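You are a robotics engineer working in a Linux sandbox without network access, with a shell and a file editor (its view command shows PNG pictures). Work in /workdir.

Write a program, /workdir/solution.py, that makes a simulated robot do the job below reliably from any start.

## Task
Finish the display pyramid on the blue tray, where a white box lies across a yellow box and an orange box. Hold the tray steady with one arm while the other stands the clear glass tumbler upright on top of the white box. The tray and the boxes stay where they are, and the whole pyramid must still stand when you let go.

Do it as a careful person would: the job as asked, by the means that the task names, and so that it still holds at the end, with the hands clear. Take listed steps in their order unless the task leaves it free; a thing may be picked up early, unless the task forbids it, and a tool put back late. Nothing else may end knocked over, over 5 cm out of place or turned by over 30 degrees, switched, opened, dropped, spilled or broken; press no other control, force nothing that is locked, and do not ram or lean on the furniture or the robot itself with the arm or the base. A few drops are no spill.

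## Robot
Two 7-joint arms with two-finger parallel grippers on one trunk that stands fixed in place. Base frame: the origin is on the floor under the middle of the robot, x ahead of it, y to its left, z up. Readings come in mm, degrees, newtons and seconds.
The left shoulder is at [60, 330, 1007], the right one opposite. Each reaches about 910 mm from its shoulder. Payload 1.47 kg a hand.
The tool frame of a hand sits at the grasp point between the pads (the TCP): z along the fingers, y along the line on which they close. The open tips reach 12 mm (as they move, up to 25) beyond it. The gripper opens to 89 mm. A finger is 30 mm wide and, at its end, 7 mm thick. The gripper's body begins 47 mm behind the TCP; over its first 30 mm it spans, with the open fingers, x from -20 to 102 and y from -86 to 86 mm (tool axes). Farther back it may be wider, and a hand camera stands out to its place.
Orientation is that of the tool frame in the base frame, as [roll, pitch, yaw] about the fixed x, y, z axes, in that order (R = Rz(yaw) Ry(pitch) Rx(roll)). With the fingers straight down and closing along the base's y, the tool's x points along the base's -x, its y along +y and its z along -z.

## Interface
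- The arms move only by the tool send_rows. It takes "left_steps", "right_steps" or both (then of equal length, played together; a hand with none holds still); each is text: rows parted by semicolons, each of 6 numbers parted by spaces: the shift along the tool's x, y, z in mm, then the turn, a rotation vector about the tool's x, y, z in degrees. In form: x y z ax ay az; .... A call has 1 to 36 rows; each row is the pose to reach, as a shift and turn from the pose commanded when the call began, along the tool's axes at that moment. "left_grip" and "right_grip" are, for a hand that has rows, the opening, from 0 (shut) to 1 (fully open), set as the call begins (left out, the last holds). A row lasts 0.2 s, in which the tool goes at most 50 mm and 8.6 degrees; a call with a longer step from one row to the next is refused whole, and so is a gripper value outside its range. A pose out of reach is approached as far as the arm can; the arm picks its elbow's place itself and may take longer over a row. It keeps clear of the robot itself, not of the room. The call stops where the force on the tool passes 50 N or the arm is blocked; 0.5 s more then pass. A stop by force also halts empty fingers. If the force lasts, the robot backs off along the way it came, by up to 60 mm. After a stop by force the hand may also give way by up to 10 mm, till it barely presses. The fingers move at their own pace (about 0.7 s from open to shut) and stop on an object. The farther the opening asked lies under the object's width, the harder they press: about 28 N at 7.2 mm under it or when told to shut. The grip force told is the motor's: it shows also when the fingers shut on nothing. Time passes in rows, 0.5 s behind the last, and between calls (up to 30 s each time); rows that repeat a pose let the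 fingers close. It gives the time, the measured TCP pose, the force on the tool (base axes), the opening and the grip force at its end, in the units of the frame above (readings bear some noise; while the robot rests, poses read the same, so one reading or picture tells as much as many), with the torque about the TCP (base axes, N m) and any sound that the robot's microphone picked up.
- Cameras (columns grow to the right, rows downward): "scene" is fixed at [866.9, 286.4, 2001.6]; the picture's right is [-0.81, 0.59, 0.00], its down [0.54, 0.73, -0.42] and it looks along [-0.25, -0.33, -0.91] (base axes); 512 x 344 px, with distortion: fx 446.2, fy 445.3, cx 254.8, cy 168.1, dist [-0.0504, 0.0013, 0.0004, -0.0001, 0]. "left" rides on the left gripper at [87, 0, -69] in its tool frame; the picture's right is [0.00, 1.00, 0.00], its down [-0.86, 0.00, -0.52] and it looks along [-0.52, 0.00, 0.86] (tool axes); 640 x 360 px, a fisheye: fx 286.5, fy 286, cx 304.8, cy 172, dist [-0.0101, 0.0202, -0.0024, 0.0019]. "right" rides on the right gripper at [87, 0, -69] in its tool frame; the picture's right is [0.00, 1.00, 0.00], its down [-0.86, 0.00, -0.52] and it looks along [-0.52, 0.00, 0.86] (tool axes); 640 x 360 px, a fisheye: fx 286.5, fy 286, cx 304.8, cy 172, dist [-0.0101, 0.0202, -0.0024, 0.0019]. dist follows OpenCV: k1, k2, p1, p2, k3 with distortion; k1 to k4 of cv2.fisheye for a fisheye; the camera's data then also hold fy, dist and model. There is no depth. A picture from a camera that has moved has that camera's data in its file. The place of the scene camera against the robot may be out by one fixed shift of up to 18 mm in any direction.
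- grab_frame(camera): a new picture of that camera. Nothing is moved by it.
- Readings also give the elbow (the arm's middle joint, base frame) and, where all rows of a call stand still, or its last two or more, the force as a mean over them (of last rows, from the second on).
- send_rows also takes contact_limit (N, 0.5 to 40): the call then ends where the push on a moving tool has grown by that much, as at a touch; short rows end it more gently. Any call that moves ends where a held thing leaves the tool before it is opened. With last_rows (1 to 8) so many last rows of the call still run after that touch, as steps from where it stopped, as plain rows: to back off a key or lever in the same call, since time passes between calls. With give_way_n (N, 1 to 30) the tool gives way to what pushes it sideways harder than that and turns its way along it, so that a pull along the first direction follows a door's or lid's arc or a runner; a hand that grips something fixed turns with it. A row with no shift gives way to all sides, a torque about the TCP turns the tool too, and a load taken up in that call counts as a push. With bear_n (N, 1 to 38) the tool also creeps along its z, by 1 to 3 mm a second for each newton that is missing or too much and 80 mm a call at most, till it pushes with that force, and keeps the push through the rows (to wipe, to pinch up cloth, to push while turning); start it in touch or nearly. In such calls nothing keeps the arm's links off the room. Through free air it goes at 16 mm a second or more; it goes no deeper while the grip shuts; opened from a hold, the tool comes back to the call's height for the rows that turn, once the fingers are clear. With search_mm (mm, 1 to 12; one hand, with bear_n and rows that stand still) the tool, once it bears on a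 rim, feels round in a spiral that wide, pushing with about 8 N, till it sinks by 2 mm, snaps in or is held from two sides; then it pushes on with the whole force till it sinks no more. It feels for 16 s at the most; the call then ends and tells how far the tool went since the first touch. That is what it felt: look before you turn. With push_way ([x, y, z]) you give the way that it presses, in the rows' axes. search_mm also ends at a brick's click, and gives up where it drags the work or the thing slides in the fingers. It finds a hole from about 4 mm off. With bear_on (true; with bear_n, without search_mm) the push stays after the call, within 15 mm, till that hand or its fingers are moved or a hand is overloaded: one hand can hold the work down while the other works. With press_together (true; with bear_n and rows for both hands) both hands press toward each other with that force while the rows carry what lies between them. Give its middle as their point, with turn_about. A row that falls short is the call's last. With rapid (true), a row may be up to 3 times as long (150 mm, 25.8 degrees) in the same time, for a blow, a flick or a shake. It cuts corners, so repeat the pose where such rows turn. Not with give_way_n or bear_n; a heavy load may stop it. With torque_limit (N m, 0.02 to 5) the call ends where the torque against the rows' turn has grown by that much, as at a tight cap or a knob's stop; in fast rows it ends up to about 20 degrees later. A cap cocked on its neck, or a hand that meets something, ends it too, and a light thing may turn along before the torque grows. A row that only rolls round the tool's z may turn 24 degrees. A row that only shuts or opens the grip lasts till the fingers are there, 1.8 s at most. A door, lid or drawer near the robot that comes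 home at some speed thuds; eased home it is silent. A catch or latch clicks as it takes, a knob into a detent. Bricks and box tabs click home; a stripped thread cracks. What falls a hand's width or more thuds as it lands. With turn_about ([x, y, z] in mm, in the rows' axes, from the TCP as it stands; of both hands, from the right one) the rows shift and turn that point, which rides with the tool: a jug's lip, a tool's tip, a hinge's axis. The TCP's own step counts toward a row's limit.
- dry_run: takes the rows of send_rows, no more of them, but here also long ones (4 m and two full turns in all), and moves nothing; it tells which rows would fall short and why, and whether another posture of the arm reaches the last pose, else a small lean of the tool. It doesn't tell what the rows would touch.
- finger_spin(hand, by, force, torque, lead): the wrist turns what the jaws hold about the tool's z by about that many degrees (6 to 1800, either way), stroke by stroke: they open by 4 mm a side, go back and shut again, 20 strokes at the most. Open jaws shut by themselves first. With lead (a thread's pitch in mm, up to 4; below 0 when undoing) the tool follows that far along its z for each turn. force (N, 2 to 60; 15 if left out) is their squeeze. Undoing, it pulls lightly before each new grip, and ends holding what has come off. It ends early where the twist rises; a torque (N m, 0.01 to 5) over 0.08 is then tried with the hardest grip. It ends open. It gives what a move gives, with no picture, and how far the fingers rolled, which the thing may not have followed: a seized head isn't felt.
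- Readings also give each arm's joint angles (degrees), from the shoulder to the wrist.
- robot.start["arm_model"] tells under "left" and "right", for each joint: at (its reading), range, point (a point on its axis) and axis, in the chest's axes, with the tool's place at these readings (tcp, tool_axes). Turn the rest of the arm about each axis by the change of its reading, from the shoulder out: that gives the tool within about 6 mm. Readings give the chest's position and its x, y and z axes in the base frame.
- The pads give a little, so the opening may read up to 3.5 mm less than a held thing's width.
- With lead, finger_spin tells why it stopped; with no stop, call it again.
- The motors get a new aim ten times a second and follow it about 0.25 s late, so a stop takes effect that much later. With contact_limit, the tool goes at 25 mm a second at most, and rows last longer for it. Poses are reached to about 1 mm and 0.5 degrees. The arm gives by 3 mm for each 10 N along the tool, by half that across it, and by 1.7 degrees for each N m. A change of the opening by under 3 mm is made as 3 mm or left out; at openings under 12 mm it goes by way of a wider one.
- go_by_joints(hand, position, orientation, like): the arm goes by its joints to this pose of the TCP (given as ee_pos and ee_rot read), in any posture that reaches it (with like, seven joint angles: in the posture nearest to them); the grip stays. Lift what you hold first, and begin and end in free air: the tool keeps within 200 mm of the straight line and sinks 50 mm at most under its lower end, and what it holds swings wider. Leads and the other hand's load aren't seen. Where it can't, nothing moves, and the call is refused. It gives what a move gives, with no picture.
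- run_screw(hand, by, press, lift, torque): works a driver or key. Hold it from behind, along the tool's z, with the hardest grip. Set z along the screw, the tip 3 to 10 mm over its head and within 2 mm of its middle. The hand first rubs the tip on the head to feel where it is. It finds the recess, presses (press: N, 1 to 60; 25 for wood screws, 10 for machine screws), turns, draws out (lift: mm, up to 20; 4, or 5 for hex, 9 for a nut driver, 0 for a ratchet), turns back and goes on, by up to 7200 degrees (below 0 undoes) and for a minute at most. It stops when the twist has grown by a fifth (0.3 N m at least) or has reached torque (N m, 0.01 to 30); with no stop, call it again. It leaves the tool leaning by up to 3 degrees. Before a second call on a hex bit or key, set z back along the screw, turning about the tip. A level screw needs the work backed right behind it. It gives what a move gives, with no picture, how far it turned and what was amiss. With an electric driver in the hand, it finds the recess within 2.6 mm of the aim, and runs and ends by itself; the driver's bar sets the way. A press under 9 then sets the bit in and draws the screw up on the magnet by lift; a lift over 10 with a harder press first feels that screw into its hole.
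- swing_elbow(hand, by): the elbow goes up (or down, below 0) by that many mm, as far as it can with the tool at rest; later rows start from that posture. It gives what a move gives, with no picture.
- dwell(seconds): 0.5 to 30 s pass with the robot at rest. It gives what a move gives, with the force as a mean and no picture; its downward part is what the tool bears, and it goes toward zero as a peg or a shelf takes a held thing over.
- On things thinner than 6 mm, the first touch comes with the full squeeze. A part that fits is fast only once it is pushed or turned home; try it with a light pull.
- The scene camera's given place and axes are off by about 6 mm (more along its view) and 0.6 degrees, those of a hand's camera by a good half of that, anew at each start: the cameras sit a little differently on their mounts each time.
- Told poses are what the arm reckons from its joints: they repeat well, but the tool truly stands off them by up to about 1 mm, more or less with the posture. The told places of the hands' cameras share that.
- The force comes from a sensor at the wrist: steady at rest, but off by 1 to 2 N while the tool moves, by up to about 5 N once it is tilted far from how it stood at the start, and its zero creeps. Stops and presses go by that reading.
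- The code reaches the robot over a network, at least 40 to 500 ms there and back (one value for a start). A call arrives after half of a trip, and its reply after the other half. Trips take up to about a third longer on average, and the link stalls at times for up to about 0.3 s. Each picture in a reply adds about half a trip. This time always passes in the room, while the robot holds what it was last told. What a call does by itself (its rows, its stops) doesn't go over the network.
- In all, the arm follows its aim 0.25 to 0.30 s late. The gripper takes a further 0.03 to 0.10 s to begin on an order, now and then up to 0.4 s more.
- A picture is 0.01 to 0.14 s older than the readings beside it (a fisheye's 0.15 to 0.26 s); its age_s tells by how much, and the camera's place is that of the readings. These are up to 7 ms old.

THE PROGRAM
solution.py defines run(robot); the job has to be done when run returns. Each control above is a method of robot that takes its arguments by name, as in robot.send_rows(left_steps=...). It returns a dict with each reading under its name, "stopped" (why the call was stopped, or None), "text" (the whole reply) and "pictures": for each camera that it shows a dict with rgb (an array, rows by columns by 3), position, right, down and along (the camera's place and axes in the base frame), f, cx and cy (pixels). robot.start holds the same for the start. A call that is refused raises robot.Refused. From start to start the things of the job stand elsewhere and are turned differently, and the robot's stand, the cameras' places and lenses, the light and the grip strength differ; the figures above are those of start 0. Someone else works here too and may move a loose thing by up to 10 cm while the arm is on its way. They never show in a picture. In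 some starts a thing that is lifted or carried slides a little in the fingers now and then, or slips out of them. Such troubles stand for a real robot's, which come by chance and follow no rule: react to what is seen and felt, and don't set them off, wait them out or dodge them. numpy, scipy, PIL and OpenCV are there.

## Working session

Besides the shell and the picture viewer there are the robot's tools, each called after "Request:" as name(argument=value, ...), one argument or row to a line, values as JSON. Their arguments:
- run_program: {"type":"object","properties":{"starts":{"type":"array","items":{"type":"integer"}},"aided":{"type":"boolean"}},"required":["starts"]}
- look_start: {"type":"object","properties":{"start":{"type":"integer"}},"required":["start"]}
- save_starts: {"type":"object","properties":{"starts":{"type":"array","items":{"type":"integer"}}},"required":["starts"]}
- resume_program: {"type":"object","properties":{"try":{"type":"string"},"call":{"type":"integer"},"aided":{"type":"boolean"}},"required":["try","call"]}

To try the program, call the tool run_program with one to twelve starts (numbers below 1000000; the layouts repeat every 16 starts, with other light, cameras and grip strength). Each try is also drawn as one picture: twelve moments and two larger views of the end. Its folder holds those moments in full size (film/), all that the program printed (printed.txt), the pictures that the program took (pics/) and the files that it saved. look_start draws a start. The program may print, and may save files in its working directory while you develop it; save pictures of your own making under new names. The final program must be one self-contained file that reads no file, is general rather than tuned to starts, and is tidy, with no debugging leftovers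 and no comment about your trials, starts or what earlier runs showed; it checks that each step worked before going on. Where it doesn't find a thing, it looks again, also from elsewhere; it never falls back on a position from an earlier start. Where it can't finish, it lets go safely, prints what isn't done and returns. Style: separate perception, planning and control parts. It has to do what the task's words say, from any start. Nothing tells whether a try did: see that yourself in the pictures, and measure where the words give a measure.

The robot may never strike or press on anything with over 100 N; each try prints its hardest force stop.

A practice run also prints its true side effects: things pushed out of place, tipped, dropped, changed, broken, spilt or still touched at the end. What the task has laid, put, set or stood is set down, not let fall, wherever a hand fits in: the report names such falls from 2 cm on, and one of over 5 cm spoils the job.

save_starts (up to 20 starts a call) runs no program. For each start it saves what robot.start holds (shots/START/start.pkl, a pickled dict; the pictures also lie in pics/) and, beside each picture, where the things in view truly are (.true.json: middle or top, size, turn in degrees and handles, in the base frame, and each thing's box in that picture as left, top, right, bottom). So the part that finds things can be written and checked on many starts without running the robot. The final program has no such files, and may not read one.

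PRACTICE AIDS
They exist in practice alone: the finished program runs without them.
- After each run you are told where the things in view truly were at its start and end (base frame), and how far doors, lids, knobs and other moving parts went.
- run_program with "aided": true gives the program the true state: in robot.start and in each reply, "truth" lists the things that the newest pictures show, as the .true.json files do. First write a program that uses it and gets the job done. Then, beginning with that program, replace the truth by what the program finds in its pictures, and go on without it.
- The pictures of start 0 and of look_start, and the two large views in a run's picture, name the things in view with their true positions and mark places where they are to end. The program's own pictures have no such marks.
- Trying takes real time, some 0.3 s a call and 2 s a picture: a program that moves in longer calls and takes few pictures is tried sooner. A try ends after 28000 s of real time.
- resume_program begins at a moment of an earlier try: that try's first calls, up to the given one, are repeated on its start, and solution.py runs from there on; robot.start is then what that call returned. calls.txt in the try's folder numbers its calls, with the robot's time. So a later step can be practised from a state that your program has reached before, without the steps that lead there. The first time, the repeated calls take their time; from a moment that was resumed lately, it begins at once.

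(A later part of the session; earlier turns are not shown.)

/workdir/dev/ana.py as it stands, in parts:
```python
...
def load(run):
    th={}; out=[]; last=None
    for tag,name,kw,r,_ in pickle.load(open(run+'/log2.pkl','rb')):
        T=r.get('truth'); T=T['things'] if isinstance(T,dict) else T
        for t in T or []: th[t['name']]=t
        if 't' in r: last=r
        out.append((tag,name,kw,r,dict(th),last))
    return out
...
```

Request:
run_program(
  starts=[27,29,30,31,32,33,34,35,36,37,38,40],
  aided=true,
)

```text
start 27: the program ran to its end; ended at 70 s after 46 calls; force stops 0; side effects: none; picture: runs/015_start27/film.png
truly, at the start (base frame, mm): stock tray middle [750.0, -150.0, 737.0], turned -90.0 degrees; tumbler middle [654.0, 103.0, 766.0], turned 142.0 degrees; valve box middle [750.0, -170.0, 741.0], turned 0.0 degrees; paper bag middle [660.0, 450.0, 796.0]; box of 30 mm screws middle [690.0, -80.0, 745.0], turned -90.0 degrees
truly, at the end (base frame, mm): stock tray middle [750.0, -150.0, 737.0], turned -90.0 degrees; tumbler middle [750.0, -170.0, 805.0], turned 119.0 degrees; valve box middle [750.0, -170.0, 741.0], turned 0.0 degrees; valve box lid middle [750.0, -173.0, 758.0], turned to -0.0 degrees (shut 0.0, open 170.0); box of 30 mm screws middle [690.0, -80.0, 745.0], turned -90.0 degrees; box of 40 mm screws middle [810.0, -80.0, 745.0], turned -90.0 degrees; paper bag middle [660.0, 450.0, 796.0]; lid middle [650.0, -600.0, 930.0], turned -90.0 degrees
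truly, parts that move: valve box lid turns from 0 (shut) to 170 (open) degrees: -0 at the start, -0 to -0 on the way, -0 at the end; kitchen scale tare button slides from 0 (shut) to 2 (open) mm: -0 at the start, -0 to -0 on the way, -0 at the end
Done: the glass stands upright on the white box, and both hands are clear.

start 29: the program ran to its end; ended at 74 s after 52 calls; force stops 0; side effects: none; picture: runs/015_start29/film.png
truly, at the start (base frame, mm): stock tray middle [750.0, -150.0, 737.0], turned -90.0 degrees; tumbler middle [619.0, 146.0, 766.0], turned 85.0 degrees; valve box middle [750.0, -170.0, 741.0], turned 0.0 degrees; valve box lid middle [750.0, -173.0, 758.0], turned to -0.0 degrees (shut 0.0, open 170.0); paper bag middle [660.0, 450.0, 796.0]; lid middle [650.0, -600.0, 930.0], turned -90.0 degrees; box of 30 mm screws middle [690.0, -80.0, 745.0], turned -90.0 degrees; kitchen scale tare button middle [824.0, 335.0, 739.0], slid to -0.0 (shut 0.0, open 2.0); water bottle middle [650.0, -600.0, 826.0], turned -90.0 degrees; box of 40 mm screws middle [810.0, -80.0, 745.0], turned -90.0 degrees; kitchen scale middle [910.0, 390.0, 729.0], turned -90.0 degrees
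truly, at the end (base frame, mm): stock tray middle [750.0, -150.0, 737.0], turned -90.0 degrees; tumbler middle [752.0, -169.0, 805.0], turned 58.0 degrees; valve box middle [750.0, -170.0, 741.0], turned 0.0 degrees; valve box lid middle [750.0, -173.0, 758.0], turned to -0.0 degrees (shut 0.0, open 170.0); box of 30 mm screws middle [690.0, -80.0, 745.0], turned -90.0 degrees; box of 40 mm screws middle [810.0, -80.0, 745.0], turned -90.0 degrees; paper bag middle [660.0, 450.0, 796.0]; lid middle [650.0, -600.0, 930.0], turned -90.0 degrees
truly, parts that move: valve box lid turns from 0 (shut) to 170 (open) degrees: -0 at the start, -0 to -0 on the way, -0 at the end; kitchen scale tare button slides from 0 (shut) to 2 (open) mm: -0 at the start, -0 to -0 on the way, -0 at the end
Done: the glass stands upright on the white box, and both hands are clear.

start 30: the program ran to its end; ended at 122 s after 73 calls; force stops 0; side effects: none; picture: runs/015_start30/film.png
truly, at the start (base frame, mm): stock tray middle [700.0, -100.0, 737.0], turned -90.0 degrees; tumbler middle [636.0, 234.0, 766.0], turned 21.0 degrees; valve box middle [700.0, -120.0, 741.0], turned 0.0 degrees; paper bag middle [610.0, 500.0, 796.0]; box of 30 mm screws middle [640.0, -30.0, 745.0], turned -90.0 degrees; lid middle [600.0, -550.0, 930.0], turned -90.0 degrees; valve box lid middle [700.0, -123.0, 758.0], turned to -0.0 degrees (shut 0.0, open 170.0); kitchen scale tare button middle [774.0, 385.0, 739.0], slid to -0.0 (shut 0.0, open 2.0)
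truly, at the end (base frame, mm): stock tray middle [700.0, -100.0, 737.0], turned -90.0 degrees; tumbler middle [700.0, -120.0, 805.0], turned -3.0 degrees; valve box middle [700.0, -120.0, 741.0], turned 0.0 degrees; valve box lid middle [700.0, -123.0, 758.0], turned to -0.0 degrees (shut 0.0, open 170.0); box of 30 mm screws middle [640.0, -30.0, 745.0], turned -90.0 degrees; box of 40 mm screws middle [760.0, -30.0, 745.0], turned -90.0 degrees; paper bag middle [610.0, 500.0, 796.0]; lid middle [600.0, -550.0, 930.0], turned -90.0 degrees
truly, parts that move: valve box lid turns from 0 (shut) to 170 (open) degrees: -0 at the start, -0 to -0 on the way, -0 at the end; kitchen scale tare button slides from 0 (shut) to 2 (open) mm: -0 at the start, -0 to -0 on the way, -0 at the end; angle valve handle turns from 0 (shut) to 90 (open) degrees: 0 at the start, 0 to 0 on the way, 0 at the end; angle valve handle turns from 0 (shut) to 90 (open) degrees: 0 at the start, 0 to 0 on the way, 0 at the end; angle valve handle turns from 0 (shut) to 90 (open) degrees: 0 at the start, 0 to 0 on the way, 0 at the end
Done: the glass stands upright on the white box, and both hands are clear.

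start 31: the program ran to its end; ended at 87 s after 55 calls; force stops 0; side effects: none; picture: runs/015_start31/film.png
truly, at the start (base frame, mm): stock tray middle [800.0, -150.0, 737.0], turned -90.0 degrees; tumbler middle [634.0, 263.0, 766.0], turned 20.0 degrees; valve box middle [800.0, -170.0, 741.0], turned 0.0 degrees; lid middle [700.0, -600.0, 930.0], turned -90.0 degrees; paper bag middle [710.0, 450.0, 796.0]; box of 30 mm screws middle [740.0, -80.0, 745.0], turned -90.0 degrees; water bottle middle [700.0, -600.0, 826.0], turned -90.0 degrees
truly, at the end (base frame, mm): stock tray middle [800.0, -150.0, 737.0], turned -90.0 degrees; tumbler middle [799.0, -170.0, 805.0], turned -9.0 degrees; valve box middle [800.0, -170.0, 741.0], turned 0.0 degrees; valve box lid middle [800.0, -173.0, 758.0], turned to -0.0 degrees (shut 0.0, open 170.0); box of 30 mm screws middle [740.0, -80.0, 745.0], turned -90.0 degrees; box of 40 mm screws middle [860.0, -80.0, 745.0], turned -90.0 degrees; lid middle [700.0, -600.0, 930.0], turned -90.0 degrees; paper bag middle [710.0, 450.0, 796.0]
truly, parts that move: valve box lid turns from 0 (shut) to 170 (open) degrees: -0 at the start, -0 to -0 on the way, -0 at the end; kitchen scale tare button slides from 0 (shut) to 2 (open) mm: -0 at the start, -0 to -0 on the way, -0 at the end
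Done: the glass stands upright on the white box, and both hands are clear.

start 32: the program ran to its end; ended at 105 s after 67 calls; force stops 0; side effects: none; picture: runs/015_start32/film.png
truly, at the start (base frame, mm): stock tray middle [750.0, -200.0, 737.0], turned -90.0 degrees; tumbler middle [614.0, 130.0, 766.0], turned 81.0 degrees; valve box middle [750.0, -220.0, 741.0], turned 0.0 degrees; box of 30 mm screws middle [690.0, -130.0, 745.0], turned -90.0 degrees; paper bag middle [660.0, 400.0, 796.0]
truly, at the end (base frame, mm): stock tray middle [750.0, -200.0, 737.0], turned -90.0 degrees; tumbler middle [750.0, -216.0, 805.0], turned 56.0 degrees; valve box middle [750.0, -220.0, 741.0], turned 0.0 degrees; valve box lid middle [750.0, -223.0, 758.0], turned to -0.0 degrees (shut 0.0, open 170.0); box of 30 mm screws middle [690.0, -130.0, 745.0], turned -90.0 degrees; box of 40 mm screws middle [810.0, -130.0, 745.0], turned -90.0 degrees; paper bag middle [660.0, 400.0, 796.0]; lid middle [650.0, -650.0, 930.0], turned -90.0 degrees
truly, parts that move: valve box lid turns from 0 (shut) to 170 (open) degrees: -0 at the start, -0 to -0 on the way, -0 at the end; kitchen scale tare button slides from 0 (shut) to 2 (open) mm: -0 at the start, -0 to -0 on the way, -0 at the end
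Starting over: the glass has slid 24 mm down in the fingers
Done: the glass stands upright on the white box, and both hands are clear.

start 33: the program ran to its end; ended at 84 s after 56 calls; force stops 0; side effects: none; picture: runs/015_start33/film.png
truly, at the start (base frame, mm): stock tray middle [750.0, -150.0, 737.0], turned -90.0 degrees; tumbler middle [612.0, 134.0, 766.0], turned 129.0 degrees; valve box middle [750.0, -170.0, 741.0], turned 0.0 degrees; box of 30 mm screws middle [690.0, -80.0, 745.0], turned -90.0 degrees; paper bag middle [660.0, 450.0, 796.0]
truly, at the end (base frame, mm): stock tray middle [750.0, -150.0, 737.0], turned -90.0 degrees; tumbler middle [749.0, -168.0, 805.0], turned 98.0 degrees; valve box middle [750.0, -170.0, 741.0], turned 0.0 degrees; valve box lid middle [750.0, -173.0, 758.0], turned to -0.0 degrees (shut 0.0, open 170.0); box of 30 mm screws middle [690.0, -80.0, 745.0], turned -90.0 degrees; box of 40 mm screws middle [810.0, -80.0, 745.0], turned -90.0 degrees; paper bag middle [660.0, 450.0, 796.0]; lid middle [650.0, -600.0, 930.0], turned -90.0 degrees
truly, parts that move: valve box lid turns from 0 (shut) to 170 (open) degrees: -0 at the start, -0 to -0 on the way, -0 at the end; kitchen scale tare button slides from 0 (shut) to 2 (open) mm: -0 at the start, -0 to -0 on the way, -0 at the end
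Done: the glass stands upright on the white box, and both hands are clear.

start 34: the program ran to its end; ended at 89 s after 51 calls; force stops 0; side effects: none; picture: runs/015_start34/film.png
truly, at the start (base frame, mm): stock tray middle [750.0, -150.0, 737.0], turned -90.0 degrees; tumbler middle [696.0, 193.0, 766.0], turned -64.0 degrees; valve box middle [750.0, -170.0, 741.0], turned 0.0 degrees; valve box lid middle [750.0, -173.0, 758.0], turned to -0.0 degrees (shut 0.0, open 170.0); lid middle [650.0, -600.0, 930.0], turned -90.0 degrees; box of 30 mm screws middle [690.0, -80.0, 745.0], turned -90.0 degrees; paper bag middle [660.0, 450.0, 796.0]; water bottle middle [650.0, -600.0, 826.0], turned -90.0 degrees; box of 40 mm screws middle [810.0, -80.0, 745.0], turned -90.0 degrees; kitchen scale tare button middle [824.0, 335.0, 739.0], slid to -0.0 (shut 0.0, open 2.0)
truly, at the end (base frame, mm): stock tray middle [750.0, -150.0, 737.0], turned -90.0 degrees; tumbler middle [749.0, -172.0, 805.0], turned -90.0 degrees; valve box middle [750.0, -170.0, 741.0], turned 0.0 degrees; valve box lid middle [750.0, -173.0, 758.0], turned to -0.0 degrees (shut 0.0, open 170.0); box of 30 mm screws middle [690.0, -80.0, 745.0], turned -90.0 degrees; box of 40 mm screws middle [810.0, -80.0, 745.0], turned -90.0 degrees; paper bag middle [660.0, 450.0, 796.0]; lid middle [650.0, -600.0, 930.0], turned -90.0 degrees
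truly, parts that move: valve box lid turns from 0 (shut) to 170 (open) degrees: -0 at the start, -0 to -0 on the way, -0 at the end; kitchen scale tare button slides from 0 (shut) to 2 (open) mm: -0 at the start, -0 to -0 on the way, -0 at the end
Done: the glass stands upright on the white box, and both hands are clear.

start 35: the program ran to its end; ended at 83 s after 51 calls; force stops 0; side effects: none; picture: runs/015_start35/film.png
truly, at the start (base frame, mm): stock tray middle [750.0, -150.0, 737.0], turned -90.0 degrees; tumbler middle [624.0, 133.0, 766.0], turned 157.0 degrees; valve box middle [750.0, -170.0, 741.0], turned 0.0 degrees; box of 30 mm screws middle [690.0, -80.0, 745.0], turned -90.0 degrees; valve box lid middle [750.0, -173.0, 758.0], turned to -0.0 degrees (shut 0.0, open 170.0); lid middle [650.0, -600.0, 930.0], turned -90.0 degrees; paper bag middle [660.0, 450.0, 796.0]; water bottle middle [650.0, -600.0, 826.0], turned -90.0 degrees; box of 40 mm screws middle [810.0, -80.0, 745.0], turned -90.0 degrees
truly, at the end (base frame, mm): stock tray middle [750.0, -151.0, 737.0], turned -90.0 degrees; tumbler middle [750.0, -170.0, 805.0], turned 131.0 degrees; valve box middle [750.0, -170.0, 741.0], turned 0.0 degrees; valve box lid middle [750.0, -173.0, 758.0], turned to -0.0 degrees (shut 0.0, open 170.0); box of 30 mm screws middle [690.0, -80.0, 745.0], turned -90.0 degrees; box of 40 mm screws middle [810.0, -80.0, 745.0], turned -90.0 degrees; paper bag middle [660.0, 450.0, 796.0]; lid middle [650.0, -600.0, 930.0], turned -90.0 degrees
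truly, parts that move: valve box lid turns from 0 (shut) to 170 (open) degrees: -0 at the start, -0 to -0 on the way, -0 at the end; kitchen scale tare button slides from 0 (shut) to 2 (open) mm: -0 at the start, -0 to -0 on the way, -0 at the end
Done: the glass stands upright on the white box, and both hands are clear.

start 36: the program ran to its end; ended at 69 s after 47 calls; force stops 0; side effects: none; picture: runs/015_start36/film.png
truly, at the start (base frame, mm): stock tray middle [750.0, -150.0, 737.0], turned -90.0 degrees; tumbler middle [641.0, 100.0, 766.0], turned 102.0 degrees; valve box middle [750.0, -170.0, 741.0], turned 0.0 degrees; lid middle [650.0, -600.0, 930.0], turned -90.0 degrees; box of 30 mm screws middle [690.0, -80.0, 745.0], turned -90.0 degrees; valve box lid middle [750.0, -173.0, 758.0], turned to -0.0 degrees (shut 0.0, open 170.0); water bottle middle [650.0, -600.0, 826.0], turned -90.0 degrees; paper bag middle [660.0, 450.0, 796.0]
truly, at the end (base frame, mm): stock tray middle [750.0, -150.0, 737.0], turned -90.0 degrees; tumbler middle [749.0, -170.0, 805.0], turned 79.0 degrees; valve box middle [750.0, -171.0, 741.0], turned 0.0 degrees; valve box lid middle [750.0, -174.0, 758.0], turned to -0.0 degrees (shut 0.0, open 170.0); box of 30 mm screws middle [690.0, -81.0, 745.0], turned -90.0 degrees; box of 40 mm screws middle [810.0, -80.0, 745.0], turned -90.0 degrees; paper bag middle [660.0, 450.0, 796.0]; lid middle [650.0, -600.0, 930.0], turned -90.0 degrees
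truly, parts that move: valve box lid turns from 0 (shut) to 170 (open) degrees: -0 at the start, -0 to -0 on the way, -0 at the end; kitchen scale tare button slides from 0 (shut) to 2 (open) mm: -0 at the start, -0 to -0 on the way, -0 at the end
Done: the glass stands upright on the white box, and both hands are clear.

start 37: the program ran to its end; ended at 72 s after 48 calls; force stops 0; side effects: none; picture: runs/015_start37/film.png
truly, at the start (base frame, mm): stock tray middle [750.0, -200.0, 737.0], turned -90.0 degrees; tumbler middle [589.0, 159.0, 766.0], turned -28.0 degrees; valve box middle [750.0, -220.0, 741.0], turned 0.0 degrees; box of 30 mm screws middle [690.0, -130.0, 745.0], turned -90.0 degrees; valve box lid middle [750.0, -223.0, 758.0], turned to -0.0 degrees (shut 0.0, open 170.0); paper bag middle [660.0, 400.0, 796.0]
truly, at the end (base frame, mm): stock tray middle [750.0, -201.0, 737.0], turned -90.0 degrees; tumbler middle [748.0, -220.0, 805.0], turned -67.0 degrees; valve box middle [750.0, -220.0, 741.0], turned 0.0 degrees; valve box lid middle [750.0, -223.0, 758.0], turned to -0.0 degrees (shut 0.0, open 170.0); box of 30 mm screws middle [690.0, -130.0, 745.0], turned -90.0 degrees; box of 40 mm screws middle [810.0, -130.0, 745.0], turned -90.0 degrees; paper bag middle [660.0, 400.0, 796.0]; lid middle [650.0, -650.0, 930.0], turned -90.0 degrees
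truly, parts that move: valve box lid turns from 0 (shut) to 170 (open) degrees: -0 at the start, -0 to -0 on the way, -0 at the end; kitchen scale tare button slides from 0 (shut) to 2 (open) mm: -0 at the start, -0 to -0 on the way, -0 at the end
Done: the glass stands upright on the white box, and both hands are clear.

start 38: the program ran to its end; ended at 75 s after 49 calls; force stops 0; side effects: none; picture: runs/015_start38/film.png
truly, at the start (base frame, mm): stock tray middle [700.0, -150.0, 737.0], turned -90.0 degrees; tumbler middle [616.0, 142.0, 766.0], turned 47.0 degrees; valve box middle [700.0, -170.0, 741.0], turned 0.0 degrees; paper bag middle [610.0, 450.0, 796.0]; kitchen scale tare button middle [774.0, 335.0, 739.0], slid to -0.0 (shut 0.0, open 2.0); box of 30 mm screws middle [640.0, -80.0, 745.0], turned -90.0 degrees; box of 40 mm screws middle [760.0, -80.0, 745.0], turned -90.0 degrees; valve box lid middle [700.0, -173.0, 758.0], turned to -0.0 degrees (shut 0.0, open 170.0); kitchen scale middle [860.0, 390.0, 729.0], turned -90.0 degrees
truly, at the end (base frame, mm): stock tray middle [700.0, -151.0, 737.0], turned -90.0 degrees; tumbler middle [701.0, -170.0, 805.0], turned 30.0 degrees; valve box middle [700.0, -170.0, 741.0], turned 0.0 degrees; valve box lid middle [700.0, -173.0, 758.0], turned to -0.0 degrees (shut 0.0, open 170.0); box of 30 mm screws middle [640.0, -80.0, 745.0], turned -90.0 degrees; paper bag middle [610.0, 450.0, 796.0]; box of 40 mm screws middle [760.0, -80.0, 745.0], turned -90.0 degrees; lid middle [600.0, -600.0, 930.0], turned -90.0 degrees
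truly, parts that move: kitchen scale tare button slides from 0 (shut) to 2 (open) mm: -0 at the start, -0 to -0 on the way, -0 at the end; valve box lid turns from 0 (shut) to 170 (open) degrees: -0 at the start, -0 to -0 on the way, -0 at the end; angle valve handle turns from 0 (shut) to 90 (open) degrees: 0 at the start, 0 to 0 on the way, 0 at the end; angle valve handle turns from 0 (shut) to 90 (open) degrees: 0 at the start, 0 to 0 on the way, 0 at the end
Done: the glass stands upright on the white box, and both hands are clear.

start 40: the program ran to its end; ended at 88 s after 53 calls; force stops 0; side effects: none; picture: runs/015_start40/film.png
truly, at the start (base frame, mm): stock tray middle [800.0, -150.0, 737.0], turned -90.0 degrees; tumbler middle [657.0, 164.0, 766.0], turned -92.0 degrees; valve box middle [800.0, -170.0, 741.0], turned 0.0 degrees; water bottle middle [700.0, -600.0, 826.0], turned -90.0 degrees; box of 30 mm screws middle [740.0, -80.0, 745.0], turned -90.0 degrees
truly, at the end (base frame, mm): stock tray middle [800.0, -150.0, 737.0], turned -90.0 degrees; tumbler middle [801.0, -169.0, 805.0], turned -114.0 degrees; valve box middle [800.0, -170.0, 741.0], turned 0.0 degrees; valve box lid middle [800.0, -173.0, 758.0], turned to -0.0 degrees (shut 0.0, open 170.0); box of 30 mm screws middle [740.0, -80.0, 745.0], turned -90.0 degrees; box of 40 mm screws middle [860.0, -80.0, 745.0], turned -90.0 degrees; paper bag middle [710.0, 450.0, 796.0]; lid middle [700.0, -600.0, 930.0], turned -90.0 degrees
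truly, parts that move: valve box lid turns from 0 (shut) to 170 (open) degrees: -0 at the start, -0 to -0 on the way, -0 at the end; kitchen scale tare button slides from 0 (shut) to 2 (open) mm: -0 at the start, -0 to -0 on the way, -0 at the end
Done: the glass stands upright on the white box, and both hands are clear.
```

```bash
cd /workdir && python dev/ana.py 015 | cut -c1-400; python dev/t9.py 015 | cut -c1-220; python - <<'EOF'
import sys; sys.path.insert(0,'/workdir/dev')
from ana import *
for run in sorted(glob.glob('/workdir/runs/015_*')):
    L=load(run)
    F=[r[h+'_gripper_force'] for tag,name,kw,r,th,last in L if 't' in r for h in('left','right') if 74<r[h+'_width']<84]
    print(run[-7:],min(F),max(F))
EOF
```

```text
015_start27 70s end [ 0.  0. 64.] tray [0. 0. 0.] | 
015_start29 74s end [ 2.  1. 64.] tray [0. 0. 0.] | 
015_start30 122s end [ 0.  0. 64.] tray [0. 0. 0.] | moved@approach [100.  -9.   0.]
015_start31 86s end [-1.  0. 64.] tray [0. 0. 0.] | moved@approach [ 28. -67.   0.]
015_start32 105s end [ 0.  4. 64.] tray [0. 0. 0.] | slid@pick_up [ -1.2 -22.    0. ]
     > Starting over: the glass has slid 24 mm down in the fingers
015_start33 84s end [-1.  2. 64.] tray [0. 0. 0.] | moved@approach [-29.  66.   0.]
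015_start34 89s end [-1. -2. 64.] tray [0. 0. 0.] | 
015_start35 82s end [ 0.  0. 64.] tray [ 0. -1.  0.] | 
015_start36 69s end [-1.  1. 64.] tray [0. 0. 0.] | 
015_start37 72s end [-2.  0. 64.] tray [ 0. -1.  0.] | 
015_start38 75s end [ 1.  0. 64.] tray [ 0. -1.  0.] | moved@approach [ 77. -50.   0.]
015_start40 88s end [ 1.  1. 64.] tray [0. 0. 0.] | moved@approach [-23. -76.   0.]
015_start27 S 1,-1 0.98 | 2,-1 0.74 | 1,-1 0.45 | [pinch 667 err -0.4 box [0. 0.] tray 0] | 2,-1 0.52
015_start29 S 3,2 0.98 | 3,1 0.57 | 4,1 0.45 | [pinch 669 err +0.8 box [0. 0.] tray 0] | 4,1 0.50
015_start30 S 1,2 0.97 | 4,1 0.53 | 1,1 0.57 | [pinch 785 err -0.2 box [0. 0.] tray 0] | 1,1 0.59
015_start31 S 0,-0 0.99 | 1,0 0.63 | 3,-0 0.53 | [pinch 716 err -0.5 box [0. 0.] tray 0] | 28,-20 0.20
015_start32 S 2,1 0.98 | 3,-1 0.63 | 4,-1 0.49 | [pinch 669 err +0.2 box [0. 0.] tray 0] | 3,-1 0.47
015_start33 S 0,1 0.95 | 2,-0 0.58 | 22,-1 0.33 | [pinch 666 err +0.3 box [0. 0.] tray 0] | 29,-22 0.21 | 4,-0 0.47
015_start34 S -1,-2 1.00 | 1,-2 0.58 | 1,-2 0.45 | [pinch 665 err -0.2 box [0. 0.] tray 0] | 1,-2 0.46
015_start35 S 1,-1 1.00 | 2,-1 0.56 | -2,-2 0.39 | [pinch 668 err -0.6 box [0. 0.] tray -1] | -2,-2 0.42
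015_start36 S 0,0 0.97 | 1,0 0.68 | -3,-0 0.50 | [pinch 666 err -0.8 box [0. 0.] tray 0] | -3,-0 0.49
015_start37 S 0,1 0.97 | 1,0 0.66 | 1,0 0.54 | [pinch 665 err -0.4 box [0. 0.] tray -1] | 1,-0 0.59
015_start38 S 1,-0 1.00 | 1,-0 0.60 | -3,-0 0.39 | [pinch 787 err -0.6 box [0. 0.] tray -1] | -3,-1 0.42
015_start40 S 1,1 0.99 | 2,-0 0.61 | 4,13 0.35 | [pinch 716 err -0.1 box [0. 0.] tray 0] | 4,10 0.33 | 2,-0 0.67
start27 16.1 17.2
start29 21.8 23.0
start30 19.0 19.9
start31 17.1 18.4
start32 16.3 21.5
start33 21.6 22.5
start34 16.3 17.3
start35 16.2 17.2
start36 17.4 18.6
start37 15.1 16.9
start38 16.2 17.3
start40 16.3 17.1
```

```bash
cd /workdir && cp dev/main.py solution.py && python - <<'EOF'
import ast,re
s=open('solution.py').read(); t=ast.parse(s)
names=[n.name for n in ast.walk(t) if isinstance(n,(ast.FunctionDef,ast.ClassDef))]+[x.id for n in t.body if isinstance(n,ast.Assign) for x in n.targets if isinstance(x,ast.Name)]
print('unused:',[n for n in names if len(re.findall(r'\b'+n+r'\b',s))<2])
print('suspect:',re.findall(r'truth|open\(|pickle|imwrite|sleep|dwell',s))
print('max line',max(map(len,s.splitlines())),'lines',len(s.splitlines()))
EOF
sed -n '/^class Job/,$p' solution.py
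```

```text
unused: []
suspect: []
max line 120 lines 1063
class Job:
    def __init__(self, robot):
        self.link = Link(robot)
        self.placer, self.holder = Arm(self.link, "right"), Arm(self.link, "left")
        self.tray = self.lid = None
        self.rim = None  # middle of the glass's rim, where it was last seen or held

    @property
    def counter(self):
        return self.tray.centre[2] - TRAY_HEIGHT

    @property
    def free_height(self):
        """Where the hands pass over everything on the counter."""
        return self.counter + 310

    def run(self):
        self.get_ready()
        for _ in range(ATTEMPTS):
            try:
                self.survey_tray()
                self.locate_glass()
                self.fetch_glass()
                self.carry_over_box()
                self.hold_tray()
                self.stand_on_box()
                self.let_go_of_tray()
                self.check_pyramid()
                return
            except Trouble as trouble:
                print(f"Starting over: {trouble}")
                self.free_hands()
        raise Trouble(f"no success in {ATTEMPTS} attempts")

    # Getting ready and finding things

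    def get_ready(self):
        """Finds the tray roughly, gives the hands their parts and turns their cameras forward."""
        cameras = ("scene", "right", "left")
        for pictures in (self.link.robot.start["pictures"].get, self.link.picture):
            self.tray = self.tray or next(filter(None, (find_tray(View(pictures(name))) for name in cameras)), None)
        if self.tray is None:
            raise Trouble("the tray is not in view")
        self.placer, self.holder = self.arms_by_nearness(self.tray.centre)
        self.take_up_posts()

    def arms_by_nearness(self, point):
        return sorted((self.placer, self.holder), key=lambda arm: gap(arm.shoulder, point))

    def take_up_posts(self):
        """Parks the holder and brings the placer's camera over the tray."""
        self.park(self.holder)
        self.placer.swing(overlook_pose(self.placer.shoulder, self.tray.centre, 250), self.free_height)

    def park(self, arm):
        arm.swing(parking_pose(arm.shoulder, self.counter), self.free_height)

    def survey_tray(self):
        """Measures the tray and the white box from above."""
        for height in (250, 300, 220, 270):
            self.placer.move(overlook_pose(self.placer.shoulder, self.tray.centre, height))
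            view = self.placer.look()
            tray = find_tray(view)
            lid = tray and find_lid(view, tray)
            if lid and lid.support > 0.4 and gap(tray.centre, self.tray.centre) < 60:
                self.tray, self.lid = tray, lid
                return
            self.tray = tray or find_tray(View(self.link.picture("scene"))) or self.tray
        raise Trouble("the white box was not found on the tray")

    def spot_glass(self, view, around, reach):
        """Looks for the upright glass on the boxes, then on the counter or the tray round a point."""
        for base, height in ((self.lid, LID_HEIGHT), (self.tray, OPEN_BOX_HEIGHT)):
            rim = find_standing_glass(view, at_z(base.centre, self.counter + height), base.size[0] / 2)
            if rim is not None and base.outside(rim) < 0:
                break
        else:
            rim = find_standing_glass(view, at_z(around, self.counter), reach)
        if rim is not None:
            self.rim = rim
        return rim is not None

    def locate_glass(self):
        """Looks for the glass with all cameras, then from other places."""
        views = []
        for look in (lambda: View(self.link.picture("scene")), self.placer.look, self.holder.look):
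            views.append(look())
            if self.spot_glass(views[-1], self.tray.centre, 600):
                return
        around = at_z(self.tray.centre if self.rim is None else self.rim, self.counter)
        self.park(self.placer)
        for arm in self.arms_by_nearness(around):
            found = self.search_with(arm, around, views)
            self.park(arm)
            if found:
                return
        raise Trouble("the glass was not found")

    def search_with(self, arm, around, views):
        """Looks round a point from several sides, and stands the glass up if it is seen to have fallen over."""
        for pose in lookouts(arm.shoulder, around, self.counter):
            arm.move(pose)
            views.append(arm.look())
            if self.spot_glass(views[-1], pose.position, 300):
                return True
        fallen = find_fallen_glass(views, FallenGlass(around, bearing(around - arm.shoulder)), 280, self.tray)
        if fallen:
            self.stand_glass_up(arm, fallen)
        return fallen is not None

    # Handling the glass

    def fetch_glass(self):
        """The placer takes the glass; where it cannot reach it, the holder first moves it nearer."""
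        if not self.approach(self.placer):
            self.bring_within_reach()
            if not self.approach(self.placer):
                raise Trouble("the glass is out of reach again")
        self.pick_up(self.placer)

    def approach(self, arm):
        """Follows the glass until the open fingers are just above it. Tells whether it is within reach."""
        far = True
        for _ in range(10):
            aim = self.rim
            if not can_grasp(arm.shoulder, aim):
                return False
            grasp = grasp_pose(arm.shoulder, aim)
            arm.move(grasp.shifted(back=70, up=140) if far else grasp.shifted(back=48, up=55), grip=1.0)
            seen = self.spot_glass(arm.look(), aim, 150)
            if far and not seen:
                raise Trouble("the glass is no longer where it was seen")
            if seen and not far and np.linalg.norm(self.rim - aim) < 2.5:
                return True
            far = not seen
        raise Trouble("the glass did not come to rest")

    def pick_up(self, arm):
        arm.move(grasp_pose(arm.shoulder, self.rim), contact_limit=5)
        rim = find_rim_in_hand(arm.look(), self.rim)
        if rim is None or np.linalg.norm(rim - self.rim) > 8:
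            raise Trouble("the glass is not between the fingers")
        grasp = grasp_pose(arm.shoulder, rim)
        if np.linalg.norm(grasp.position - arm.pose.position) > 2:
            arm.move(grasp, contact_limit=5)
        arm.close_on_glass()
        self.rim = rim
        self.carry(arm, rim + (CARRY_CLEARANCE - GLASS_HEIGHT) * UP, speed=30)

    def foot_in_hand(self, arm):
        """Where the middle of the held glass's foot is, in the tool's frame."""
        if not arm.has_glass:
            raise Trouble("the glass is not in the hand")
        expected = arm.pose.shifted(back=-GRASP_SETBACK, up=GRASP_DEPTH).position
        rim = find_rim_in_hand(arm.look(), expected)
        self.rim = expected if rim is None else rim
        return arm.pose.to_tool(self.rim - GLASS_HEIGHT * UP)

    def check_hold(self, arm):
        """Makes sure that the glass sits deep enough in the fingers to be carried on, and tells where its foot is."""
        foot = arm.pose.to_base(self.foot_in_hand(arm))
        slide = arm.pose.position[2] + GRASP_DEPTH - self.rim[2]
        if slide > TOLERATED_SLIDE:
            raise Trouble(f"the glass has slid {slide:.0f} mm down in the fingers")
        return foot

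    def carry(self, arm, foot, speed=110.0):
        """Takes the glass's foot to a point, allowing for where it now sits in the fingers."""
        try:
            arm.move(carrying_pose(arm.shoulder, self.foot_in_hand(arm), foot), speed=speed)
        finally:
            self.rim = arm.pose.position + GRASP_DEPTH * UP
        if not arm.has_glass:
            raise Trouble("the glass slipped out of the fingers")

    def lower_onto(self, arm, spot):
        """Lowers the glass until its weight is taken over. Tells whether that is at the spot's height."""
        bottom = carrying_pose(arm.shoulder, self.foot_in_hand(arm), spot - 7 * UP)
        arm.set_down(bottom)
        if not arm.has_glass:
            raise Trouble("the glass slipped out of the fingers")
        return arm.is_relieved and abs(arm.pose.to_base(self.foot_in_hand(arm))[2] - spot[2]) < 5

    def release(self, arm):
        arm.set_grip(1.0)
        if arm.reading("width") < 85:
            raise Trouble(f"the {arm.name} hand did not open")
        arm.move(arm.pose.shifted(back=48, up=55), speed=60)

    def approach_fallen(self, arm, glass):
        """Brings the open fingers over the fallen glass until two looks agree, and gives the plan for it."""
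        self.rim = glass.place + GLASS_HEIGHT * UP
        halfway = (glass.heading + bearing(glass.place - arm.shoulder)) / 2
        above = overlook_pose(arm.shoulder, glass.place, 230)
        arm.move(above, grip=1.0)
        arm.move(Pose(above.position, leaning(halfway, 0)))
        plan = plan_righting(arm.shoulder, glass, self.tray)
        arm.move(plan.hover.shifted(up=70))
        for _ in range(5):
            arm.move(plan.hover)
            before, glass = glass, find_fallen_glass([arm.look()], glass, 120, self.tray)
            if glass is None:
                raise Trouble("the fallen glass is no longer where it was seen")
            plan = plan_righting(arm.shoulder, glass, self.tray)
            if gap(glass.place, before.place) < 4 and abs(glass.heading - before.heading) < np.radians(7):
                return plan
        raise Trouble("the fallen glass did not come to rest")

    def stand_glass_up(self, arm, glass):
        print("The glass has fallen over and is stood up again.")
        plan = self.approach_fallen(arm, glass)
        arm.move(plan.hover)
        arm.move(plan.grasp, contact_limit=5)
        arm.close_on_glass()
        for pose in plan.swing:
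            arm.move(pose, speed=60)
            if not arm.has_glass:
                raise Trouble("the glass slipped out of the fingers")
            arm.empty_load = arm.load + GLASS_WEIGHT
        arm.set_down(arm.pose.shifted(up=-CARRY_CLEARANCE - 12))
        self.rim = at_z(arm.pose.position, self.counter + GLASS_HEIGHT)
        self.release(arm)
        if not self.spot_glass(arm.look(), self.rim, 100):
            raise Trouble("the fallen glass did not stay upright")

    def bring_within_reach(self):
        """The holder moves the glass towards the tray, to where the placer can take it."""
        self.take_up_posts()
        if not self.approach(self.holder):
            raise Trouble("the glass is out of both hands' reach")
        self.pick_up(self.holder)
        foot = self.check_hold(self.holder)
        spot = handover_spot(at_z(foot, self.counter), self.tray, (self.placer.shoulder, self.holder.shoulder))
        self.carry(self.holder, spot + CARRY_CLEARANCE * UP)
        if not self.lower_onto(self.holder, spot):
            raise Trouble("the glass did not come down on the counter")
        self.release(self.holder)
        self.park(self.holder)

    def carry_over_box(self):
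        """Keeps the glass low up to the tray, then lifts it just over the open boxes."""
        placer = self.placer
        foot = self.check_hold(placer)
        way = way_to_tray(foot, self.tray, self.lid)
        if len(way) and gap(way[-1], foot) > 25:
            self.carry(placer, at_z(way[-1], self.counter + CARRY_CLEARANCE))
            foot = self.check_hold(placer)
        height = self.counter + OPEN_BOX_HEIGHT + CARRY_CLEARANCE
        self.carry(placer, at_z(foot, height), speed=70)
        self.check_hold(placer)
        self.carry(placer, at_z(self.lid.centre, height))
        self.hover_over_box()

    def hover_over_box(self):
        self.follow_box()
        self.carry(self.placer, at_z(self.lid.centre, self.counter + OPEN_BOX_HEIGHT + 5), speed=30)

    def follow_tray(self):
        """Checks past the held glass that the tray is where it was, and gives the view."""
        if not self.placer.has_glass:
            raise Trouble("the glass slipped out of the fingers")
        view = self.placer.look()
        tray = track_tray(view, self.tray)
        if tray is None:
            raise Trouble("the tray is no longer where it was seen")
        if gap(tray.centre, self.tray.centre) > 3:
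            self.tray = tray
        return view

    def follow_box(self):
        """Checks through the held glass where the white box is, from higher up if that is in doubt."""
        for _ in range(3):
            lid = find_lid(self.follow_tray(), self.tray)
            if lid and gap(lid.centre, self.lid.centre) < 5:
                return
            if lid and lid.support > 0.5:
                self.lid = lid
                return
            self.lift_a_little()
        raise Trouble("the white box is not under the glass")

    def lift_a_little(self):
        self.carry(self.placer, self.rim + (15 - GLASS_HEIGHT) * UP, speed=30)

    # Holding the tray and finishing the pyramid

    def hold_tray(self):
        """Pinches the tray's wall, with the fingers centred on it so that they do not shift the tray."""
        holder = self.holder
        holder.measure_mount()
        holder.move(pinch_pose(self.tray, self.lid, holder.shoulder, self.placer.shoulder).shifted(back=25, up=130),
                    grip=TRAY_OPENING)
        self.follow_tray()
        pinch = pinch_pose(self.tray, self.lid, holder.shoulder, self.placer.shoulder)
        holder.move(pinch.shifted(up=35))
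        wall = find_wall(holder.look(), self.tray, pinch.position)
        if wall is None:
            raise Trouble("the tray's wall is not under the fingers")
        holder.move(Pose(wall, pinch.rotation), contact_limit=6)
        holder.set_grip(0.0)
        if not holder.has_tray:
            raise Trouble("the fingers did not close on the tray's wall")

    def stand_on_box(self):
        for _ in range(3):
            self.hover_over_box()
            if not self.holder.has_tray:
                raise Trouble("the hold on the tray was lost")
            if self.lower_onto(self.placer, self.lid.centre) and gap(self.rim, self.lid.centre) < 6:
                self.release(self.placer)
                self.placer.move(self.placer.pose.shifted(back=25, up=60))
                return
            self.lift_a_little()
        raise Trouble("the glass did not come down flat on the white box")

    def let_go_of_tray(self):
        self.holder.set_grip(TRAY_OPENING)
        self.holder.move(self.holder.pose.shifted(up=60), speed=80)
        self.park(self.holder)

    def check_pyramid(self):
        for _ in range(3):
            rim = find_standing_glass(self.placer.look(), self.lid.centre, 40)
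            if rim is not None and gap(rim, self.lid.centre) < 12:
                self.placer.move(overlook_pose(self.placer.shoulder, self.lid.centre, 280))
                return
            self.placer.move(self.placer.pose.shifted(back=10, up=25))
        raise Trouble("the glass is not seen standing on the white box")

    # Getting out of trouble

    def put_glass_down(self, arm):
        """Sets the held glass down: on the white box if it hangs over the tray, otherwise where it is."""
        here = arm.pose.position
        hangs_over_tray = self.tray.outside(here) < FOOT_RADIUS and here[2] > self.counter + GLASS_HEIGHT + 15
        if hangs_over_tray and gap(here, self.lid.centre) > 15:
            self.carry(arm, at_z(self.lid.centre, self.counter + OPEN_BOX_HEIGHT + CARRY_CLEARANCE))
        arm.set_down(Pose(at_z(arm.pose.position, self.counter + FOOT_RADIUS), arm.pose.rotation))

    def let_go(self, arm):
        """Sets down what the hand holds, opens it and takes it up and clear."""
        if arm.has_glass:
            try:
                self.put_glass_down(arm)
            except Trouble as trouble:
                print(f"While setting the glass down: {trouble}")
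        if arm.pose.position[2] < self.counter + 2 * GLASS_HEIGHT:
            narrow = arm.reading("width") < 50
            arm.set_grip(TRAY_OPENING if narrow else 1.0)
            arm.glide(arm.pose.shifted(back=0 if narrow else 20, up=60), speed=60)
            arm.rise_to(self.free_height)
        if arm.reading("width") < 85:
            arm.set_grip(1.0)

    def free_hands(self):
        for arm in (self.placer, self.holder):
            self.let_go(arm)
        self.take_up_posts()


def run(robot):
    try:
        Job(robot).run()
        print("Done: the glass stands upright on the white box, and both hands are clear.")
    except Trouble as trouble:
        print(f"Not done: the glass is not known to stand on the white box ({trouble}).")
```

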